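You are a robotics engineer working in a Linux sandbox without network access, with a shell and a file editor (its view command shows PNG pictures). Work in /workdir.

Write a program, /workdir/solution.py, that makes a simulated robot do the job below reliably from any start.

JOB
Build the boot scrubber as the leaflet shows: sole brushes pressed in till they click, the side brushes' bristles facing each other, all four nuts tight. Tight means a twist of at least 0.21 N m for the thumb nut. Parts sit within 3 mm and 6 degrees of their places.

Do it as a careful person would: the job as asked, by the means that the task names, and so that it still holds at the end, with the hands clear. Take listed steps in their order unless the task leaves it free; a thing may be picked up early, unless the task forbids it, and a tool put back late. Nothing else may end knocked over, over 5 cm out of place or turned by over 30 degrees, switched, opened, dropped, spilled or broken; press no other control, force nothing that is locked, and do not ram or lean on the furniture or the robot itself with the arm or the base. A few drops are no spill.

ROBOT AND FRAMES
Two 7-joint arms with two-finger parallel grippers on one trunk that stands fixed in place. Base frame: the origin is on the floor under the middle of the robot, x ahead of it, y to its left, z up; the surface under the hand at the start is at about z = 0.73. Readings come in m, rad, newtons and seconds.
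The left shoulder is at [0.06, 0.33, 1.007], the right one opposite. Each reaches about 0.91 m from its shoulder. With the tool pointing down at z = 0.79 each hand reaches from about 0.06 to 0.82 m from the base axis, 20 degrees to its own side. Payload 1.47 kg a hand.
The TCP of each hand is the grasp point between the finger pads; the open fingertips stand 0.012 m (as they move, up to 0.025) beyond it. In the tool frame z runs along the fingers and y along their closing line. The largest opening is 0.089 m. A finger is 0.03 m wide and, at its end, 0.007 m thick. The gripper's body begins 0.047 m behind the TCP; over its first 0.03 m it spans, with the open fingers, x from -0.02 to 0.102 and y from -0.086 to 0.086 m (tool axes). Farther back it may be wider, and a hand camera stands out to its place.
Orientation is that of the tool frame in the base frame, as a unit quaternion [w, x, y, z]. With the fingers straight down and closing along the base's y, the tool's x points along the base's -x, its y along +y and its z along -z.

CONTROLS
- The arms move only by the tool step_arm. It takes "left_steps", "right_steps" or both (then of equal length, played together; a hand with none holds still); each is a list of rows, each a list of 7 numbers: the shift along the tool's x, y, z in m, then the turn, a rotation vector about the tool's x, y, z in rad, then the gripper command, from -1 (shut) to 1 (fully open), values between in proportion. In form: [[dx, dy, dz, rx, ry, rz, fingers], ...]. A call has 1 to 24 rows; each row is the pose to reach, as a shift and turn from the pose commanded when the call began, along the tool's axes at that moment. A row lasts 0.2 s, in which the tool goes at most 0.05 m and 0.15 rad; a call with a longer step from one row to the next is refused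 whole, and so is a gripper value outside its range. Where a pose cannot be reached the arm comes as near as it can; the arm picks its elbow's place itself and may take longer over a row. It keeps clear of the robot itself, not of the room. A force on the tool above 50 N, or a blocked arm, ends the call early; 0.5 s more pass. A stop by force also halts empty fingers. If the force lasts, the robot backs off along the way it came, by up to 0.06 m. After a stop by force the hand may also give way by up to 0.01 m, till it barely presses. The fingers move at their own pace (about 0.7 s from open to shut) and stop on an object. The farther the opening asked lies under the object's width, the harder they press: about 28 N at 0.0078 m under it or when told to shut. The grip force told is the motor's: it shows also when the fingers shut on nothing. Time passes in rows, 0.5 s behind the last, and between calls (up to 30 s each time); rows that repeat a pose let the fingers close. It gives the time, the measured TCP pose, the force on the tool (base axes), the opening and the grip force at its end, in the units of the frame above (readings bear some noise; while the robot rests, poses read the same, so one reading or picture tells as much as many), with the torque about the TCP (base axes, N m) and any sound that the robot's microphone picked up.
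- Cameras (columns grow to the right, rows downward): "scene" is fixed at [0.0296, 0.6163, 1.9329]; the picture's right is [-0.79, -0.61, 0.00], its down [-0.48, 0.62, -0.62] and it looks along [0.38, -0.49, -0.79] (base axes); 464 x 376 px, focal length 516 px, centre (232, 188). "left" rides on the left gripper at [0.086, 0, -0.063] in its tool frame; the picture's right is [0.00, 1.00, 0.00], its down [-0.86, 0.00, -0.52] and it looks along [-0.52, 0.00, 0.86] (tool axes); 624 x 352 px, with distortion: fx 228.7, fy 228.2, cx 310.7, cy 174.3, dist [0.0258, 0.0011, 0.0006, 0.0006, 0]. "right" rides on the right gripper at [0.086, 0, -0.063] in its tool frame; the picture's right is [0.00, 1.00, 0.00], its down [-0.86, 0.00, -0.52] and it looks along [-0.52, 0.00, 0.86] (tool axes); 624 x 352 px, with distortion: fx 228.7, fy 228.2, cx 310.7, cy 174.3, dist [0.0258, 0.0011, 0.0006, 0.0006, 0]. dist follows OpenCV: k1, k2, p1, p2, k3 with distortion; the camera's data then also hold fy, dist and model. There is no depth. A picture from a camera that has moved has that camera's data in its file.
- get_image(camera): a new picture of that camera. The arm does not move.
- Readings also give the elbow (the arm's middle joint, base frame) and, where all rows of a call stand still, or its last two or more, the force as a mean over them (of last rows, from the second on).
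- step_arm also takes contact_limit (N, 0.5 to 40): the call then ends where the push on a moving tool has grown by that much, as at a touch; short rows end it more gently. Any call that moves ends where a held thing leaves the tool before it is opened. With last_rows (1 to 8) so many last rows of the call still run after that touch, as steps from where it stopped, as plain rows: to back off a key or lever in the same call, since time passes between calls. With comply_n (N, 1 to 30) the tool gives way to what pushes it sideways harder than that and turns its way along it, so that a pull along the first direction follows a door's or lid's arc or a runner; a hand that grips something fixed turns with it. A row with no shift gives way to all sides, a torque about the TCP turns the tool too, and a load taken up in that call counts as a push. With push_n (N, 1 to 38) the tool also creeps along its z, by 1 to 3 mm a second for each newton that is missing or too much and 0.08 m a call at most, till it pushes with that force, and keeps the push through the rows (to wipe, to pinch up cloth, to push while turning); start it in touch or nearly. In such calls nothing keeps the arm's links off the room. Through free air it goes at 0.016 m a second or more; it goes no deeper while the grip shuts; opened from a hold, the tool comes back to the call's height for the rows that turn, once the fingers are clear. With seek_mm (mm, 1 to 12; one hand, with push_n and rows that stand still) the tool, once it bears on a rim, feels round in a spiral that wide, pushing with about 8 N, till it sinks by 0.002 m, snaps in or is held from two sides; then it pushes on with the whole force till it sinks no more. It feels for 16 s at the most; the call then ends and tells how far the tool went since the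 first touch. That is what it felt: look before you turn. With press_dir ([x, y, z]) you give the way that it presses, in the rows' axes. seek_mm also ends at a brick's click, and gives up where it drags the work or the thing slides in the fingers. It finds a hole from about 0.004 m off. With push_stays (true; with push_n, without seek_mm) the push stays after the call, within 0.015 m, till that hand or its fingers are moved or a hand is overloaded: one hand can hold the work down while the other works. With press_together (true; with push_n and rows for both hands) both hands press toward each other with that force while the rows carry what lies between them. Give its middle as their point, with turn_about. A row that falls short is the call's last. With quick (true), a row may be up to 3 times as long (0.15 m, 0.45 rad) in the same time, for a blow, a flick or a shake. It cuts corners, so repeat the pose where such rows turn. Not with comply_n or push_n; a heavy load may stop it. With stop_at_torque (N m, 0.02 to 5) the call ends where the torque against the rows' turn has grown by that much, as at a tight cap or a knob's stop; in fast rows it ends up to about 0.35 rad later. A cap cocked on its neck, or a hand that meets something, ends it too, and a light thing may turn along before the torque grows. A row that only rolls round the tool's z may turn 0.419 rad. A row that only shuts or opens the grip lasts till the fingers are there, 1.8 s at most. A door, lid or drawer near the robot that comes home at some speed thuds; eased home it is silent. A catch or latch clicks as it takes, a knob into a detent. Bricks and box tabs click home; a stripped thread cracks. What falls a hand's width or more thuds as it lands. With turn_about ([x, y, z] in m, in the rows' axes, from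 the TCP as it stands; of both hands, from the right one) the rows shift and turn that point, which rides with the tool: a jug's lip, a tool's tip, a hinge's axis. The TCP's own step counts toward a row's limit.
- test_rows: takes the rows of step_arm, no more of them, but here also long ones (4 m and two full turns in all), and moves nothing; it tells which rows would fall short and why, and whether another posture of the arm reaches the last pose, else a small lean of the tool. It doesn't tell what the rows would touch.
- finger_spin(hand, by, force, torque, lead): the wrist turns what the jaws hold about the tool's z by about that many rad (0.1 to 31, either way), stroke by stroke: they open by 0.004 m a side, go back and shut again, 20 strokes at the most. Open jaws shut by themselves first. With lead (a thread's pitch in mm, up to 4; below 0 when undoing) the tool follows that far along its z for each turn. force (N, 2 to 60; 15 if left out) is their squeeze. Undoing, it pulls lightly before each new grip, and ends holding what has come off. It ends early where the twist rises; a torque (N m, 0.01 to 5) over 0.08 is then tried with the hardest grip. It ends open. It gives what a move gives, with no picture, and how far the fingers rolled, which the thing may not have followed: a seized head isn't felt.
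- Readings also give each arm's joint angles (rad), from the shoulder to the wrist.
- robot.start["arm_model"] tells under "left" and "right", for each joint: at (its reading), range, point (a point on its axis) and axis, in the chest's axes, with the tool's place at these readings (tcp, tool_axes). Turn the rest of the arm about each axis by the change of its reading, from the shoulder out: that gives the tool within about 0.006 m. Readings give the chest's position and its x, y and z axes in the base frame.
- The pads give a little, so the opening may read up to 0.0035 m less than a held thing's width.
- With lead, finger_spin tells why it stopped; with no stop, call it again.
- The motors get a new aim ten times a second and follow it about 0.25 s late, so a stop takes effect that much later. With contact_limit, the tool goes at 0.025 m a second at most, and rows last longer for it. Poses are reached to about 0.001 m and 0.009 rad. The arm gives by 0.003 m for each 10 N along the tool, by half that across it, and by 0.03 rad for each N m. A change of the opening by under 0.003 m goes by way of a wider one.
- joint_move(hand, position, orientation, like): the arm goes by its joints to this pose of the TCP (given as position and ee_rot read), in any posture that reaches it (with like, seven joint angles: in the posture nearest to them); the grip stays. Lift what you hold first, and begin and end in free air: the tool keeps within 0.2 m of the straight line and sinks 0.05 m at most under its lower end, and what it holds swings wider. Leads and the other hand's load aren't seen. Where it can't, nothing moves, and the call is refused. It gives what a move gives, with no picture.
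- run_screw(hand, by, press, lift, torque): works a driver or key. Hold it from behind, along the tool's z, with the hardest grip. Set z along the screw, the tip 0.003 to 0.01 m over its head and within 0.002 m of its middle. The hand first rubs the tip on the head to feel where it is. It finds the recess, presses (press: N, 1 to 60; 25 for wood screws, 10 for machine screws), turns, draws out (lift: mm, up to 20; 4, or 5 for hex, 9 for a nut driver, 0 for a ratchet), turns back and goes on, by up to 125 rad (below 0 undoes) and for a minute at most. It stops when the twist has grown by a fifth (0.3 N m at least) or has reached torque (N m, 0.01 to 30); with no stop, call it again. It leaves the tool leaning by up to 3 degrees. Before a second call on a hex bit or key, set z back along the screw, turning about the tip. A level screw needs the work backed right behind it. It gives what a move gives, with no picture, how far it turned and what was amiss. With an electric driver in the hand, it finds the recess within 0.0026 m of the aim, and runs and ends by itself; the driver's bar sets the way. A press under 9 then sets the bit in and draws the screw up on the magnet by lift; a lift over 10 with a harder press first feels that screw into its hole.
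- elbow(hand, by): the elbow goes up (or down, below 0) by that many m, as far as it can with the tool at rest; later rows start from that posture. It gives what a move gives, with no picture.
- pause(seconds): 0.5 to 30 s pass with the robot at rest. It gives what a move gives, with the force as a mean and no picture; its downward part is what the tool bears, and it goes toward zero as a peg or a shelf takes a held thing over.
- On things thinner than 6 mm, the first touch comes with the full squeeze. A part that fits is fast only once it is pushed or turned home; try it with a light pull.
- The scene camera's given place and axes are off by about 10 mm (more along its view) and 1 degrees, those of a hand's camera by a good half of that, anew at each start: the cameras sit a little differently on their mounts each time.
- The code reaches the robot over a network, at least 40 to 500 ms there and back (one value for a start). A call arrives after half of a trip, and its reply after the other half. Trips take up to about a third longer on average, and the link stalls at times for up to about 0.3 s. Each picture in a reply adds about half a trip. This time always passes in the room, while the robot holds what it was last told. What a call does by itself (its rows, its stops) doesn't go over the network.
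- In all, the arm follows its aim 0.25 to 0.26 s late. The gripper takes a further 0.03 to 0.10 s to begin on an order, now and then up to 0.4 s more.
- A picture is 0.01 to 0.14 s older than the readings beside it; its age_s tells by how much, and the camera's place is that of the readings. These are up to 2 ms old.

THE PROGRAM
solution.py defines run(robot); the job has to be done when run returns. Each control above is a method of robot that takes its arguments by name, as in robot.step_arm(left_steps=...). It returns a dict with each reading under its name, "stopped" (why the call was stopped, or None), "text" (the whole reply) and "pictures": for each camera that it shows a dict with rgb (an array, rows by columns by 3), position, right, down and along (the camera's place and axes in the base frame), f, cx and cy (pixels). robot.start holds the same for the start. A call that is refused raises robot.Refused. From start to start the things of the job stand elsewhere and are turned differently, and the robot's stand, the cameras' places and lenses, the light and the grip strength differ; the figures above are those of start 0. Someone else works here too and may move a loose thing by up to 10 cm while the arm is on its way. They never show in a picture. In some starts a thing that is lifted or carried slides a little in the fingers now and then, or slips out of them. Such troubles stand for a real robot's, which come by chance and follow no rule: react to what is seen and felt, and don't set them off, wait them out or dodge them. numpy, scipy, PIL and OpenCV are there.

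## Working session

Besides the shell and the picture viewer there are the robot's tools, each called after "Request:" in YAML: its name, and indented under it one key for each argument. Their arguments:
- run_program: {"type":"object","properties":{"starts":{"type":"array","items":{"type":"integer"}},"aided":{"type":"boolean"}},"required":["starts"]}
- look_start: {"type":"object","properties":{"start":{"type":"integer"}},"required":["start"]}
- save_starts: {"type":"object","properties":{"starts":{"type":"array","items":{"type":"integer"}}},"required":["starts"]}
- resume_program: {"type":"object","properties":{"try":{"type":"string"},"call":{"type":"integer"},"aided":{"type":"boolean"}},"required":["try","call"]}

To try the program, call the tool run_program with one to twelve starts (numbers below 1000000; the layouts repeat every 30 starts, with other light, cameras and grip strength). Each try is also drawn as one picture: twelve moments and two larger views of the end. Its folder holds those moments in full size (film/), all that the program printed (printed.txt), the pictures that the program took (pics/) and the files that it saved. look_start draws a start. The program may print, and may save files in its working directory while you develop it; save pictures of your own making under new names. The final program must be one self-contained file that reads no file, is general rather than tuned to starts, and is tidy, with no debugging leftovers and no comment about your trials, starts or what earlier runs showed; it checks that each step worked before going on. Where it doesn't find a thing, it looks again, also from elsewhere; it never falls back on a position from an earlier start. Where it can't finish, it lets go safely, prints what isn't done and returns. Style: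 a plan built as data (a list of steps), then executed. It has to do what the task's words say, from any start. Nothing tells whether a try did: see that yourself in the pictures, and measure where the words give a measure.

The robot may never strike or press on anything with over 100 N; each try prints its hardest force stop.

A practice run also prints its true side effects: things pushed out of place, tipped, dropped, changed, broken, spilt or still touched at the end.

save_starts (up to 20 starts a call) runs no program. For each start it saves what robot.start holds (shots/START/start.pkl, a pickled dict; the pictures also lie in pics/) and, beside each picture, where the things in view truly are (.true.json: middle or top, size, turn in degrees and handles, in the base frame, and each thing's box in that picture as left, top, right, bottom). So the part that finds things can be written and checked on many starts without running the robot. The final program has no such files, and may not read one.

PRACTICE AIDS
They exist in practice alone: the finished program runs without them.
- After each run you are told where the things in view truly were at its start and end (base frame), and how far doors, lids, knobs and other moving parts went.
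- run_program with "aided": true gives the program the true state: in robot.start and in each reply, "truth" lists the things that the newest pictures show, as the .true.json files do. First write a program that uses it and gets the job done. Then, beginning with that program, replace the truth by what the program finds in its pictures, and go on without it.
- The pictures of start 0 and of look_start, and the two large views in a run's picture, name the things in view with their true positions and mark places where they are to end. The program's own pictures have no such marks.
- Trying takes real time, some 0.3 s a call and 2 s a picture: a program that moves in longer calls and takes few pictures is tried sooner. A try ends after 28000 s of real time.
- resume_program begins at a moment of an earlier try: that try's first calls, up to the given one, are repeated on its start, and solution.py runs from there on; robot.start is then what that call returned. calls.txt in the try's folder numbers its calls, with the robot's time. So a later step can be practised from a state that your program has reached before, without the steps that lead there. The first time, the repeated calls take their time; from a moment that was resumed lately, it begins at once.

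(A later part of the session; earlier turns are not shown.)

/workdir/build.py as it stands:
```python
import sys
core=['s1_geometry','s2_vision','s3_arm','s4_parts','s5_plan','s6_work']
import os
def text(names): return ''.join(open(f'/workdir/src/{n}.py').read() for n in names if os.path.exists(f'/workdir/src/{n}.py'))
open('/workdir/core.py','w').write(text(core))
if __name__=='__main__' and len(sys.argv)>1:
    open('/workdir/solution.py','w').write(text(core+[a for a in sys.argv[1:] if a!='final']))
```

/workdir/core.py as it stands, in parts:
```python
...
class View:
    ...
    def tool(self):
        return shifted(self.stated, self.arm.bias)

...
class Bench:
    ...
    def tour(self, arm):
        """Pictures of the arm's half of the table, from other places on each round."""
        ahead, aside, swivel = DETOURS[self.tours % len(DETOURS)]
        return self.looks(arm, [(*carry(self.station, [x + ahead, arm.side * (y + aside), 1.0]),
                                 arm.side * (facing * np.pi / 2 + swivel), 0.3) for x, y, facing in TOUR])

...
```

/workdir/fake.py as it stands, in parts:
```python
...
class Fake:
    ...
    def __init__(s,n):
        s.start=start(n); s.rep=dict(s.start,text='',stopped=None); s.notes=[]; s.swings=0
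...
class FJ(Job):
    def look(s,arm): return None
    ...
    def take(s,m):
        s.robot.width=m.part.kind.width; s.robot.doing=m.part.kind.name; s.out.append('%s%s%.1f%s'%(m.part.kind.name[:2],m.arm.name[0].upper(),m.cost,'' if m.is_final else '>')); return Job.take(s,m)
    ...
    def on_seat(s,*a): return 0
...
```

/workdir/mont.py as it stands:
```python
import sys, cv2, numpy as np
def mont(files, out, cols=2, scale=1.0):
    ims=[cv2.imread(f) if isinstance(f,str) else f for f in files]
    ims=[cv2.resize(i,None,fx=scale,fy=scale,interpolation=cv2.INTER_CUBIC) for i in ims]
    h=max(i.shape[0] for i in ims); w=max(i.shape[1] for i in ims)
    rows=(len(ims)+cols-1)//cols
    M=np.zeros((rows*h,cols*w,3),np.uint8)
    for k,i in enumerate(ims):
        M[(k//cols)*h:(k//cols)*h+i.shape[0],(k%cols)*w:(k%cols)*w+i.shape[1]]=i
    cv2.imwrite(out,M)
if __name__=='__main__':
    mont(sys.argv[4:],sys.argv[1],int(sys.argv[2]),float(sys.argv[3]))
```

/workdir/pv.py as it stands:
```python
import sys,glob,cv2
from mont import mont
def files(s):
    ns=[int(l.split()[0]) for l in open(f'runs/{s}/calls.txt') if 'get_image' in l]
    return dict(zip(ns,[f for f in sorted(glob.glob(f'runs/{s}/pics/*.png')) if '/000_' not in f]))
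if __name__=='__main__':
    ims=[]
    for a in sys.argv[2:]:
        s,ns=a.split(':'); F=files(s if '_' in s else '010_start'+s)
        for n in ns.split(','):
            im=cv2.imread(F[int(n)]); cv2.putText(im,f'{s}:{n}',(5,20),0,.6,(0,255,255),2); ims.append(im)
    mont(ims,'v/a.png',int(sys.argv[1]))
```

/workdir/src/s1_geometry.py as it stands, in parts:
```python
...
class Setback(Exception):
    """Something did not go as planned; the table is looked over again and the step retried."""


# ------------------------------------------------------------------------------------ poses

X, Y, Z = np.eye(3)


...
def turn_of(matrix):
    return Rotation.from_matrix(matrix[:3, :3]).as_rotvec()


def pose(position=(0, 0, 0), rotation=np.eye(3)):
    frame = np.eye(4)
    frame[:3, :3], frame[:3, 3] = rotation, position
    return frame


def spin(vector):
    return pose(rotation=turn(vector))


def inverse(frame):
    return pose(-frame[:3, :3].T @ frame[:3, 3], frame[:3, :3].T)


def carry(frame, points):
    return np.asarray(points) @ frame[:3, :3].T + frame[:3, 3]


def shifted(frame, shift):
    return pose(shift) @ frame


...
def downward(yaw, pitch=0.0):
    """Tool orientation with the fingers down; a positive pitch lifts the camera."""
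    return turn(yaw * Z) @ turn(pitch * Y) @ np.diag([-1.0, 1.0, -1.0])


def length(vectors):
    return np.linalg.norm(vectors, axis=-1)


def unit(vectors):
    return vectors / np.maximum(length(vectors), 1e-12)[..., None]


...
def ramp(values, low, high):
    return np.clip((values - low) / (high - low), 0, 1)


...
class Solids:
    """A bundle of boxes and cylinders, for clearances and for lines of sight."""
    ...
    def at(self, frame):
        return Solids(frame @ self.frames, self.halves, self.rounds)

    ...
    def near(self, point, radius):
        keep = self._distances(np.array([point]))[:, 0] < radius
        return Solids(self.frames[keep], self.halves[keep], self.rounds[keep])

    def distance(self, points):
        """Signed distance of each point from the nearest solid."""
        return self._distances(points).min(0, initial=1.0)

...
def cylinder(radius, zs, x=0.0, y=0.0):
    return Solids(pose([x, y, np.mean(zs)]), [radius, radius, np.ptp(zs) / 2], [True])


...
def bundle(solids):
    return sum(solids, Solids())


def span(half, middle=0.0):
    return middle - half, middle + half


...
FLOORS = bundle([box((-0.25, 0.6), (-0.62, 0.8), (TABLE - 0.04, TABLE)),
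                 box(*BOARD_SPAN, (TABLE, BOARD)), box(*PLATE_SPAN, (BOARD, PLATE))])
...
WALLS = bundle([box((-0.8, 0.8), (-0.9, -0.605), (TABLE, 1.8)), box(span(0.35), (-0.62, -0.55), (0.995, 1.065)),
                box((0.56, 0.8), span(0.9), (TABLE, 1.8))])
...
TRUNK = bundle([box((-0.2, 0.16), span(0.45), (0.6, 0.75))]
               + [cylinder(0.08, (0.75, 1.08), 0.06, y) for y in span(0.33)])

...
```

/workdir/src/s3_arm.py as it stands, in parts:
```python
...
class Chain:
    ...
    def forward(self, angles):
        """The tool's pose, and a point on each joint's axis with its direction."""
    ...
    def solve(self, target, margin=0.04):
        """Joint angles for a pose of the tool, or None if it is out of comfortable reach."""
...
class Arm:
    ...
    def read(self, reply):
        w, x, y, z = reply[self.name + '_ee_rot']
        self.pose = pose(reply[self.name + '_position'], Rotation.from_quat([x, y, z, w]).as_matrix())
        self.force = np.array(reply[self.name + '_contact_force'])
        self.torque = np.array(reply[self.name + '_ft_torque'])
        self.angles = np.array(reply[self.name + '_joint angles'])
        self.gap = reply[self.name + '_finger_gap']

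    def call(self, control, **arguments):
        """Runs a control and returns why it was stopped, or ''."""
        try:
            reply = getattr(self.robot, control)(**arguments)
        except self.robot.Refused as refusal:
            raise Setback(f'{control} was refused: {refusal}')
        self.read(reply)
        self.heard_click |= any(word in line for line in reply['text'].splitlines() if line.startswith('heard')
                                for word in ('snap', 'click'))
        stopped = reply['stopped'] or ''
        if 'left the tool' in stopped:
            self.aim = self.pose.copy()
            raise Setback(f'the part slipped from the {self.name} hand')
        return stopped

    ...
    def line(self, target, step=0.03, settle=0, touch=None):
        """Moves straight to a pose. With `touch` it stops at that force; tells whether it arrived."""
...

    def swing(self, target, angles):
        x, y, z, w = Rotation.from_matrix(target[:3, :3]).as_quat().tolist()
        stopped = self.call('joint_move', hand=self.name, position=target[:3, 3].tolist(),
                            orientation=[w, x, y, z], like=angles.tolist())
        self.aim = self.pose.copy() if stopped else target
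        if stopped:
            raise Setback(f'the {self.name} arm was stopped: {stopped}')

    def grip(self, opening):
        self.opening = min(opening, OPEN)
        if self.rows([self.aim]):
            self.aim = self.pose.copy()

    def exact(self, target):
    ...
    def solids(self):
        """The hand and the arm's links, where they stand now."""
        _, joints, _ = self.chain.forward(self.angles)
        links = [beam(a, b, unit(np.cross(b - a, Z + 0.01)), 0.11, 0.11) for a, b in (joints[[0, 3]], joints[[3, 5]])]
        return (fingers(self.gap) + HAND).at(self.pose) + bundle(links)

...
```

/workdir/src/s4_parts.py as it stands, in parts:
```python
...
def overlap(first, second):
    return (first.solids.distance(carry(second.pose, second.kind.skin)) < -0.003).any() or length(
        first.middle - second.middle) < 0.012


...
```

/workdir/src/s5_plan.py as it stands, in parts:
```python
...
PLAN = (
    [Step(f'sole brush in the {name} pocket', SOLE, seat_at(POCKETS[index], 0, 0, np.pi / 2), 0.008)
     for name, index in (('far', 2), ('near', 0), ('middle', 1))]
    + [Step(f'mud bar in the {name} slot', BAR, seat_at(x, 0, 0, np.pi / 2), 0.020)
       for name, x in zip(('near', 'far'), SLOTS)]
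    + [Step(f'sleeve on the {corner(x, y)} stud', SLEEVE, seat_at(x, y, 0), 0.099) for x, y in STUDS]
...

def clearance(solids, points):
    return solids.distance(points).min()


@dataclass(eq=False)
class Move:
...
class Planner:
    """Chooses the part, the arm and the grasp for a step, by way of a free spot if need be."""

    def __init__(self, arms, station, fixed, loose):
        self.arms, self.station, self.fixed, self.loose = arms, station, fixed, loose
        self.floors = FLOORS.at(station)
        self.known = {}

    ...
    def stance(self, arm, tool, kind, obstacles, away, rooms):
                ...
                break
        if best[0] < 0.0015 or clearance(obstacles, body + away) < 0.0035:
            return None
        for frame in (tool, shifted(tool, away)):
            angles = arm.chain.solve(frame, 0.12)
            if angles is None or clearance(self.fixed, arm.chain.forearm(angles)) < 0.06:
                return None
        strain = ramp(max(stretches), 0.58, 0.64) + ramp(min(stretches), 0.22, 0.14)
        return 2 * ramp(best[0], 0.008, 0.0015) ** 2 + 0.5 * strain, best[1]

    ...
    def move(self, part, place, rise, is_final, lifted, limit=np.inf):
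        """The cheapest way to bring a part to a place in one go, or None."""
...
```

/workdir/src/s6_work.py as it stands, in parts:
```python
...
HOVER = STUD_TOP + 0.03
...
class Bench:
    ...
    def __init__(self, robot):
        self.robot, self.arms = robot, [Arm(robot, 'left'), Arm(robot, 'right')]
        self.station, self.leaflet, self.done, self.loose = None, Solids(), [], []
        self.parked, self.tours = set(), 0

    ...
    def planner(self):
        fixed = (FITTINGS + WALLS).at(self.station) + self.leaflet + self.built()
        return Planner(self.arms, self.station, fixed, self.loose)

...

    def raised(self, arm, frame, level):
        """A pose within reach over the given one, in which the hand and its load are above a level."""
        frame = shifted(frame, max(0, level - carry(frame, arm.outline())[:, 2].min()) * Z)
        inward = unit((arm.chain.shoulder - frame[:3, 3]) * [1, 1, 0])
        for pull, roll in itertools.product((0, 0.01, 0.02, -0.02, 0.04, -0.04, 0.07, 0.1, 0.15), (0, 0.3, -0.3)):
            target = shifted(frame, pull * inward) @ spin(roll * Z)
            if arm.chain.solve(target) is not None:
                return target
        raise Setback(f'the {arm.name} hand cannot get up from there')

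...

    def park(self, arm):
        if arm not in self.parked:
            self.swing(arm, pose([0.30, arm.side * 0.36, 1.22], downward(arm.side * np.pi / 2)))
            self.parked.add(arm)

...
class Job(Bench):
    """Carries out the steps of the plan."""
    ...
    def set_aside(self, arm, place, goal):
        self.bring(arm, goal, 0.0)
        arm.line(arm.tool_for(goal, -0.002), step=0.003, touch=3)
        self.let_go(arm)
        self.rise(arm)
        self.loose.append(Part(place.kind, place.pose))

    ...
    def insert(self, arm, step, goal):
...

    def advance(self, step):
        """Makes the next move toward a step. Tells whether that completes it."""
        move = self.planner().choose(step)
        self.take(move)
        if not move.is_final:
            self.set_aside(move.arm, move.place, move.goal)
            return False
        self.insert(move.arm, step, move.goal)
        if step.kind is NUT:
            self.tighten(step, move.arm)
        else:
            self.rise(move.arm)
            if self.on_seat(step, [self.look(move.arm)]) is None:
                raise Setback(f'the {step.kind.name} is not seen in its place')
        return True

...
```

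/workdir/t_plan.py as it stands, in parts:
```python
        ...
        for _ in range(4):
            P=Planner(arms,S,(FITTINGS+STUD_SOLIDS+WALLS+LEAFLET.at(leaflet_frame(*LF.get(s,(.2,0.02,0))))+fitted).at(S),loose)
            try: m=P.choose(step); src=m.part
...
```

```bash
cd /workdir; cat > cl.py <<'E'
import sys
from pv import files
s=sys.argv[1]; out=[]; lo,hi=int(sys.argv[2]),int(sys.argv[3]); F=files(s)
for l in open(f'runs/{s}/calls.txt'):
    w=l.split()
    if not w[0].isdigit() or not lo<=int(w[0])<=hi: continue
    n=int(w[0]); c=w[3]
    if c=='get_image': out.append(f'[{n}{F[n].split("_")[-1][0]}]')
    else: out.append({'step_arm':'.','joint_move':'J','finger_spin':'F'}.get(c,c))
import re
print(re.sub(r'(\[\d+[lr]\])(\.?J+\[\d+[lr]\]){5,}',lambda m:m.group(1)+'<tour..'+m.group(2)+'>',''.join(out)))
E
for s in 13 15 21; do python cl.py 010_start$s 38 999; echo; done
```

```text
[38r]JJ.[42l]......J[50l]<tour..J[69r]>JJ.[73l]....J..[81l]......[88l]J.[91l]....J..[99l]......[106l]J.[109l]....J..[117l]......[124l]JJ.[128r]....J..[136r]......[143r]J.[146r]....J..[154r]......[161r]J.[164r]....J..[172r]......[179r]JJ.[183l]....J..[191l].......[199l]JJ.[203r]....J..[211r]...........[223r]JJ.[227l]....J..[235l].......[243l]JJ.[247r]....J..[255r]...........................................J....JJ[306l]<tour..J[326r]>J.[329r]....J..[337r]..............................[368r]JJ.[372l]....J..[380l]....................[401l]J.[404l]....J..[412l].....[418l].F[421l].F[424l].F[427l].J.[431l]....J..[439l].....[445l].F[448l].F[451l].F[454l].J.[458l]....J..[466l]....[471l].F[474l].F[477l].F[480l].JJ.[485r]....J..[493r]....[498r].F

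[38r]JJ.[42l]....J..[50l]......[57l]J.[60l]....JJ..[69l]......[76l]J.[79l]....J..[87l].......[95l]JJ.[99r]....J..[107r]......[114r]J.[117r]....J..[125r]............[138r]JJ.[142l]....J..[150l]......[157l]J.[160l]....J..[168l]...........[180l]JJ.[184r]....J..[192r]......[199r]JJ.[203l]....J..[211l].............[225l]JJ.[229r]....J..[237r]............[250r]J.[253r]......JJ[262l]<tour..J[282r]>J.[285r]....JJ[292l]<tour..J[312r]>J.[315r]....J..[323r]................................[356r]JJ.[360l]....J..[368l]....[373l].F[376l].F[379l].F[382l].JJ.[387r]....J..[395r].....[401r].F[404r].F[407r].F[410r].J.[414r]....J..J[423r]<tour..J[519r]>J

[38r]JJ.[42l]....J..[50l]......[57l]J.[60l]....J..[68l]......[75l]J.[78l]....J..[86l]......[93l]JJ.[97r]....J..[105r]......[112r]J.[115r]....J..[123r]......[130r]JJ.[134l]....J..[142l].......[150l]J.[153l]....J..[161l]............J......J[182l]<tour..J[202r]>JJ.[206l]....J..[214l].......[222l]J.[225l].....J[232l]<tour..J[251r]>JJ.[255l]....J..[263l]......[270l]J.[273l]....J..[281l]......[288l]JJ.[292r]......JJ[301l]<tour..J[321r]>J.[324r]....J..[332r]...........[344r]J.[347r]....J..[355r]...........................[383r]JJ.[387l]....J..[395l].....[401l].F[404l].F[407l].F[410l].JJ.[415r]....J..[423r]....[428r].F[431r].F[434r].F[437r].J.[441r]....J..[449r].....[455r].F[458r].F[461r].F[464r]..JJ[469l]<tour..J[483r]>J
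```

```bash
cd /workdir; python - <<'E'
def sub(p,a,b):
    s=open(p).read(); assert s.count(a)==1,(p,a,s.count(a)); open(p,'w').write(s.replace(a,b))
W='src/s6_work.py'
s=open(W).read()
a=s.index("    def raised(self"); b=s.index("    def park(self")
s=s[:a]+'''    def has_room(self, arm, frame, room):
        """Whether the arm reaches a pose with that much room between its hand and the walls."""
        walls = Solids() if self.station is None else WALLS.at(self.station) + self.leaflet
        return clearance(walls, carry(frame, arm.outline())) > room and arm.chain.solve(frame) is not None

    def raised(self, arm, frame, level):
        """A pose within reach over the given one, in which the hand and its load are above a level."""
        frame = shifted(frame, max(0, level - carry(frame, arm.outline())[:, 2].min()) * Z)
        inward = unit((arm.chain.shoulder - frame[:3, 3]) * [1, 1, 0])
        for pull, way, roll in itertools.product((0, 0.01, 0.02, 0.04, 0.07, 0.1, 0.15),
                                                 (inward, Y, -inward, unit(inward + Y)), (0, 0.3, -0.3)):
            target = shifted(frame, pull * way) @ spin(roll * Z)
            if self.has_room(arm, target, 0.025):
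                return target
        raise Setback(f'the {arm.name} hand cannot get up from there')

    def rise(self, arm):
        """Goes straight up as far as there is room, and on to the height for travelling."""
        top, lifted = self.raised(arm, arm.aim, HOVER), arm.aim
        for height in np.arange(top[2, 3] - arm.aim[2, 3], 0.001, -0.01)[::-1]:
            if self.has_room(arm, shifted(arm.aim, height * Z), 0.025):
                lifted = shifted(arm.aim, height * Z)
            elif lifted is not arm.aim:
                break
        for target in (lifted, top):
            if not np.allclose(target, arm.aim, atol=0.002):
                arm.line(target, step=0.02, settle=1)

    def is_free(self, arm, postures):
        """Whether the hand and its load keep clear of everything as the joints pass through postures."""
        obstacles = TRUNK + bundle(other.solids() for other in self.arms if other is not arm)
        if self.station is not None:
            obstacles = obstacles + FLOORS.at(self.station) + self.planner().obstacles()
        outline, rooms = arm.outline(), []
        for first, second in itertools.pairwise(postures):
            for angles in np.linspace(first, second, 2 + int(np.abs(second - first).max() / 0.12)):
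                frame = arm.chain.forward(angles)[0]
                rooms.append(clearance(obstacles.near(carry(frame, -0.1 * Z), 0.26), carry(frame, outline)))
        return min(rooms) > min(0.022, rooms[0] - 0.004, rooms[-1] - 0.004)

    def routes(self, arm, target):
        """Lists of poses that end at the target, the more direct ones first."""
        hub = np.array([0.42, arm.side * 0.15, 0])
        yield [target]
        for level, inset in ((HOVER + 0.06, 0), (HOVER + 0.03, 0.1), (HOVER + 0.16, 0), (HOVER + 0.12, 0.16)):
            first, last = (self.raised(arm, shifted(frame, inset * unit((hub - frame[:3, 3]) * [1, 1, 0])), level)
                           for frame in (arm.aim, target))
            yield from ([first, target], [last, target], [first, last, target])
        for yaw in (0, 1.5, -1.5, 2.5):
            yield [first, pose(hub + 1.12 * Z, downward(np.pi + yaw)), last, target]

    def swing(self, arm, target):
        for route in self.routes(arm, target):
            postures = [arm.chain.solve(frame) for frame in route]
            if all(angles is not None for angles in postures) and self.is_free(arm, [arm.angles] + postures):
                self.parked.discard(arm)
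                if all(arm.swing(frame, angles) for frame, angles in zip(route, postures)):
                    return
        raise Setback(f'the {arm.name} arm has no free way')

'''+s[b:]
open(W,'w').write(s)
sub(W,"self.parked, self.tours = set(), 0","self.parked, self.tours, self.shunned = set(), 0, []")
sub(W,"Planner(self.arms, self.station, fixed, self.loose)","Planner(self.arms, self.station, fixed, self.loose, self.shunned)")
sub(W,"""        self.take(move)
        if not move.is_final:
            self.set_aside(move.arm, move.place, move.goal)
            return False
        self.insert(move.arm, step, move.goal)
""","""        with self.trying(move.hold @ move.grasp.tool, move.arm):
            self.take(move)
        with self.trying(move.goal @ move.grasp.tool, move.arm):
            if not move.is_final:
                self.set_aside(move.arm, move.place, move.goal)
                return False
            self.insert(move.arm, step, move.goal)
""")
sub(W,'''    def advance(self, step):''','''    @contextlib.contextmanager
    def trying(self, tool, arm):
        """Remembers a pose of the tool at which something went wrong, so that the next try differs."""
        self.shunned.append((arm, tool))
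        yield
        self.shunned.pop()

    def advance(self, step):''')
P='src/s5_plan.py'
sub(P,"def __init__(self, arms, station, fixed, loose):","def __init__(self, arms, station, fixed, loose, shunned):")
sub(P,"        self.floors = FLOORS.at(station)\n        self.known = {}","        self.floors, self.shunned, self.known = FLOORS.at(station), shunned, {}")
sub(P,"""        return 2 * ramp(best[0], 0.008, 0.0015) ** 2 + 0.5 * strain, best[1]""",
"""        mishaps = sum(other is arm and length(frame[:3, 3] - tool[:3, 3]) < 0.02
                      and length(turn_of(inverse(frame) @ tool)) < 0.7 for other, frame in self.shunned)
        return 2 * ramp(best[0], 0.008, 0.0015) ** 2 + 0.5 * strain + mishaps ** 2, best[1]""")
A='src/s3_arm.py'
sub(A,'''    def swing(self, target, angles):
        x, y, z, w = Rotation.from_matrix(target[:3, :3]).as_quat().tolist()
        stopped = self.call('joint_move', hand=self.name, position=target[:3, 3].tolist(),
                            orientation=[w, x, y, z], like=angles.tolist())
        self.aim = self.pose.copy() if stopped else target
        if stopped:
            raise Setback(f'the {self.name} arm was stopped: {stopped}')
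''','''    def swing(self, target, angles):
        """Goes to a pose by the joints. Tells whether the robot found a way there."""
        x, y, z, w = Rotation.from_matrix(target[:3, :3]).as_quat().tolist()
        try:
            stopped = self.call('joint_move', hand=self.name, position=target[:3, 3].tolist(),
                                orientation=[w, x, y, z], like=angles.tolist())
        except Refusal:
            return False
        self.aim = self.pose.copy() if stopped else target
        if stopped:
            raise Setback(f'the {self.name} arm was stopped: {stopped}')
        return True
''')
sub(A,"raise Setback(f'{control} was refused: {refusal}')","raise Refusal(f'{control} was refused: {refusal}')")
G='src/s1_geometry.py'
sub(G,'''the step retried."""

''','''the step retried."""


class Refusal(Setback):
    """The robot refused a call, and nothing has moved."""

''')
sub(G,"cylinder(0.08, (0.75, 1.08), 0.06, y)","cylinder(0.115, (0.75, 1.08), 0.06, y)")
sub('src/s4_parts.py','''    return (first.solids.distance(carry(second.pose, second.kind.skin)) < -0.003).any() or length(
        first.middle - second.middle) < 0.012''','''    points = np.r_[carry(second.pose, second.kind.skin), second.solids.frames[:, :3, 3]]
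    return clearance(first.solids, points) < -0.003 or length(first.middle - second.middle) < 0.012''')
sub(P,'''def clearance(solids, points):
    return solids.distance(points).min()


''','')
sub(G,'''def span(half''','''def clearance(solids, points):
    return solids.distance(points).min()


def span(half''')
E
sed -i 's/fitted).at(S),loose)/fitted).at(S),loose,[])/' t_plan.py
cat > src/dev_onespin.py <<'E'

_tighten = Job.tighten
def tighten(self, step, arm=None):
    if step is PLAN[11] or arm is None: return _tighten(self, step, arm)
    if self.on_seat(step, [self.look(arm)]) is None: raise Setback('the thumb nut is not on its stud')
    self.rise(arm)
Job.tighten = tighten
E
export OMP_NUM_THREADS=1 OPENBLAS_NUM_THREADS=1; python -c "import build"; (python fake.py $(seq 0 2 29) > /tmp/a.txt 2>&1 &  python fake.py $(seq 1 2 29) > /tmp/b.txt 2>&1; wait); cat /tmp/a.txt /tmp/b.txt | sed 's/so.*mu[LR][0-9.]* mu/mu/'
```

```text
Still running in the background as job /tmp/bash_jobs.1000/0c024cd88943 (pid 4829).
```

```bash
cat /tmp/bash_jobs.1000/0c024cd88943/stdout /tmp/bash_jobs.1000/0c024cd88943/stderr | sed 's/\(sl[LR]1\.[0-3] \)\+/ /; s/\(th[LR]0\.[0-3] \)\+/. /g' | cut -c1-200
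```

```text
0/0 muR0.6  siR0.2 siR0.5 .  sw59 28s
2/0 muR0.2  siR0.2 siR0.2 . thR1.2  sw56 37s
4/0 muR0.2  siR0.2 siR0.2 . thR0.4 thL4.6>thR3.5>.  sw64 45s
6/0 muR2.3  siR0.2 siR0.2 . thR1.0>.  sw63 38s
8/0 muR0.2  siR0.2 siR0.6 . thR0.6>. {'short:thumb nut'} sw58 34s
10/0 muR0.2  siR0.2 siR0.2 . thL0.9 thL2.6>.  sw62 46s
12/0 muR0.4  siR0.2 siR0.4 . thR1.7  sw60 46s
14/0 muR0.2  siR0.2 siR0.2 . thR1.2  sw57 41s
16/0 muR1.0  siR0.5 siR0.6 . thR0.8 .  sw59 29s
18/0 muR0.2  siR0.2 siR0.2 . thR2.4>.  sw60 33s
20/0 muR1.0  siR0.5 siR0.6 .  sw62 32s
22/0 muL0.4  siR0.5 siR0.2 . thR0.5>.  sw61 51s
24/0 muR0.2  siR0.2 siR0.2 .  sw60 36s
26/0 muR0.2  slL1.7 siR0.2 siR0.2 . thR1.2  sw58 45s
28/0 muR0.2  siR0.2 siR0.2 . thR3.8>thL3.5>.  sw66 58s
1/0 muR0.4  siR0.2 siR0.2 . thL1.2>FAIL(the left arm has no free way)  sw59 32s
3/0 muR1.0  siR0.5 siR0.4 . thL0.4  sw61 27s
5/0 muR0.2  siR0.2 thL0.1>thR0.3>thL0.0>thL1.4>LOOP  sw58 44s
7/0 muR1.0  siR0.5 siR0.6 .  sw61 31s
9/0 muR0.2  siR0.2 siR0.4 . thL0.5>.  sw58 28s
11/0 muR0.2  siR0.3 siL0.3 . thR0.6  sw58 37s
13/0 muR0.2  siR0.3 siR0.2 .  sw59 35s
15/0 muR0.2  siR0.2 siR0.3 .  sw63 30s
17/0 muR0.2  siR0.2 siR0.7 . thR0.8 thL1.5>. thL2.5>.  sw65 41s
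19/0 muR0.2  siR0.2 siR0.2 .  sw57 30s
21/0 muR0.2  siR0.2 siR0.3 . thR0.4 thR0.8>.  sw63 37s
23/0 muR0.5  siR0.2 siR0.2 . thR2.4>.  sw60 40s
25/0 muR1.4  siR1.1 siR0.2 thL0.5 . thL0.3>. thR0.5>.  sw67 45s
27/0 muR0.2  siR0.2 siR0.3 . thR0.5>. thL3.2>.  sw63 50s
29/0 muR0.2  siR0.2 siR0.2 . thR1.5>. thL3.9>.  sw65 47s
```

```bash
cd /workdir; python build.py dev_onespin dev_rec; python -c "import ast;ast.parse(open('solution.py').read())"
```

```text
(no output)
```

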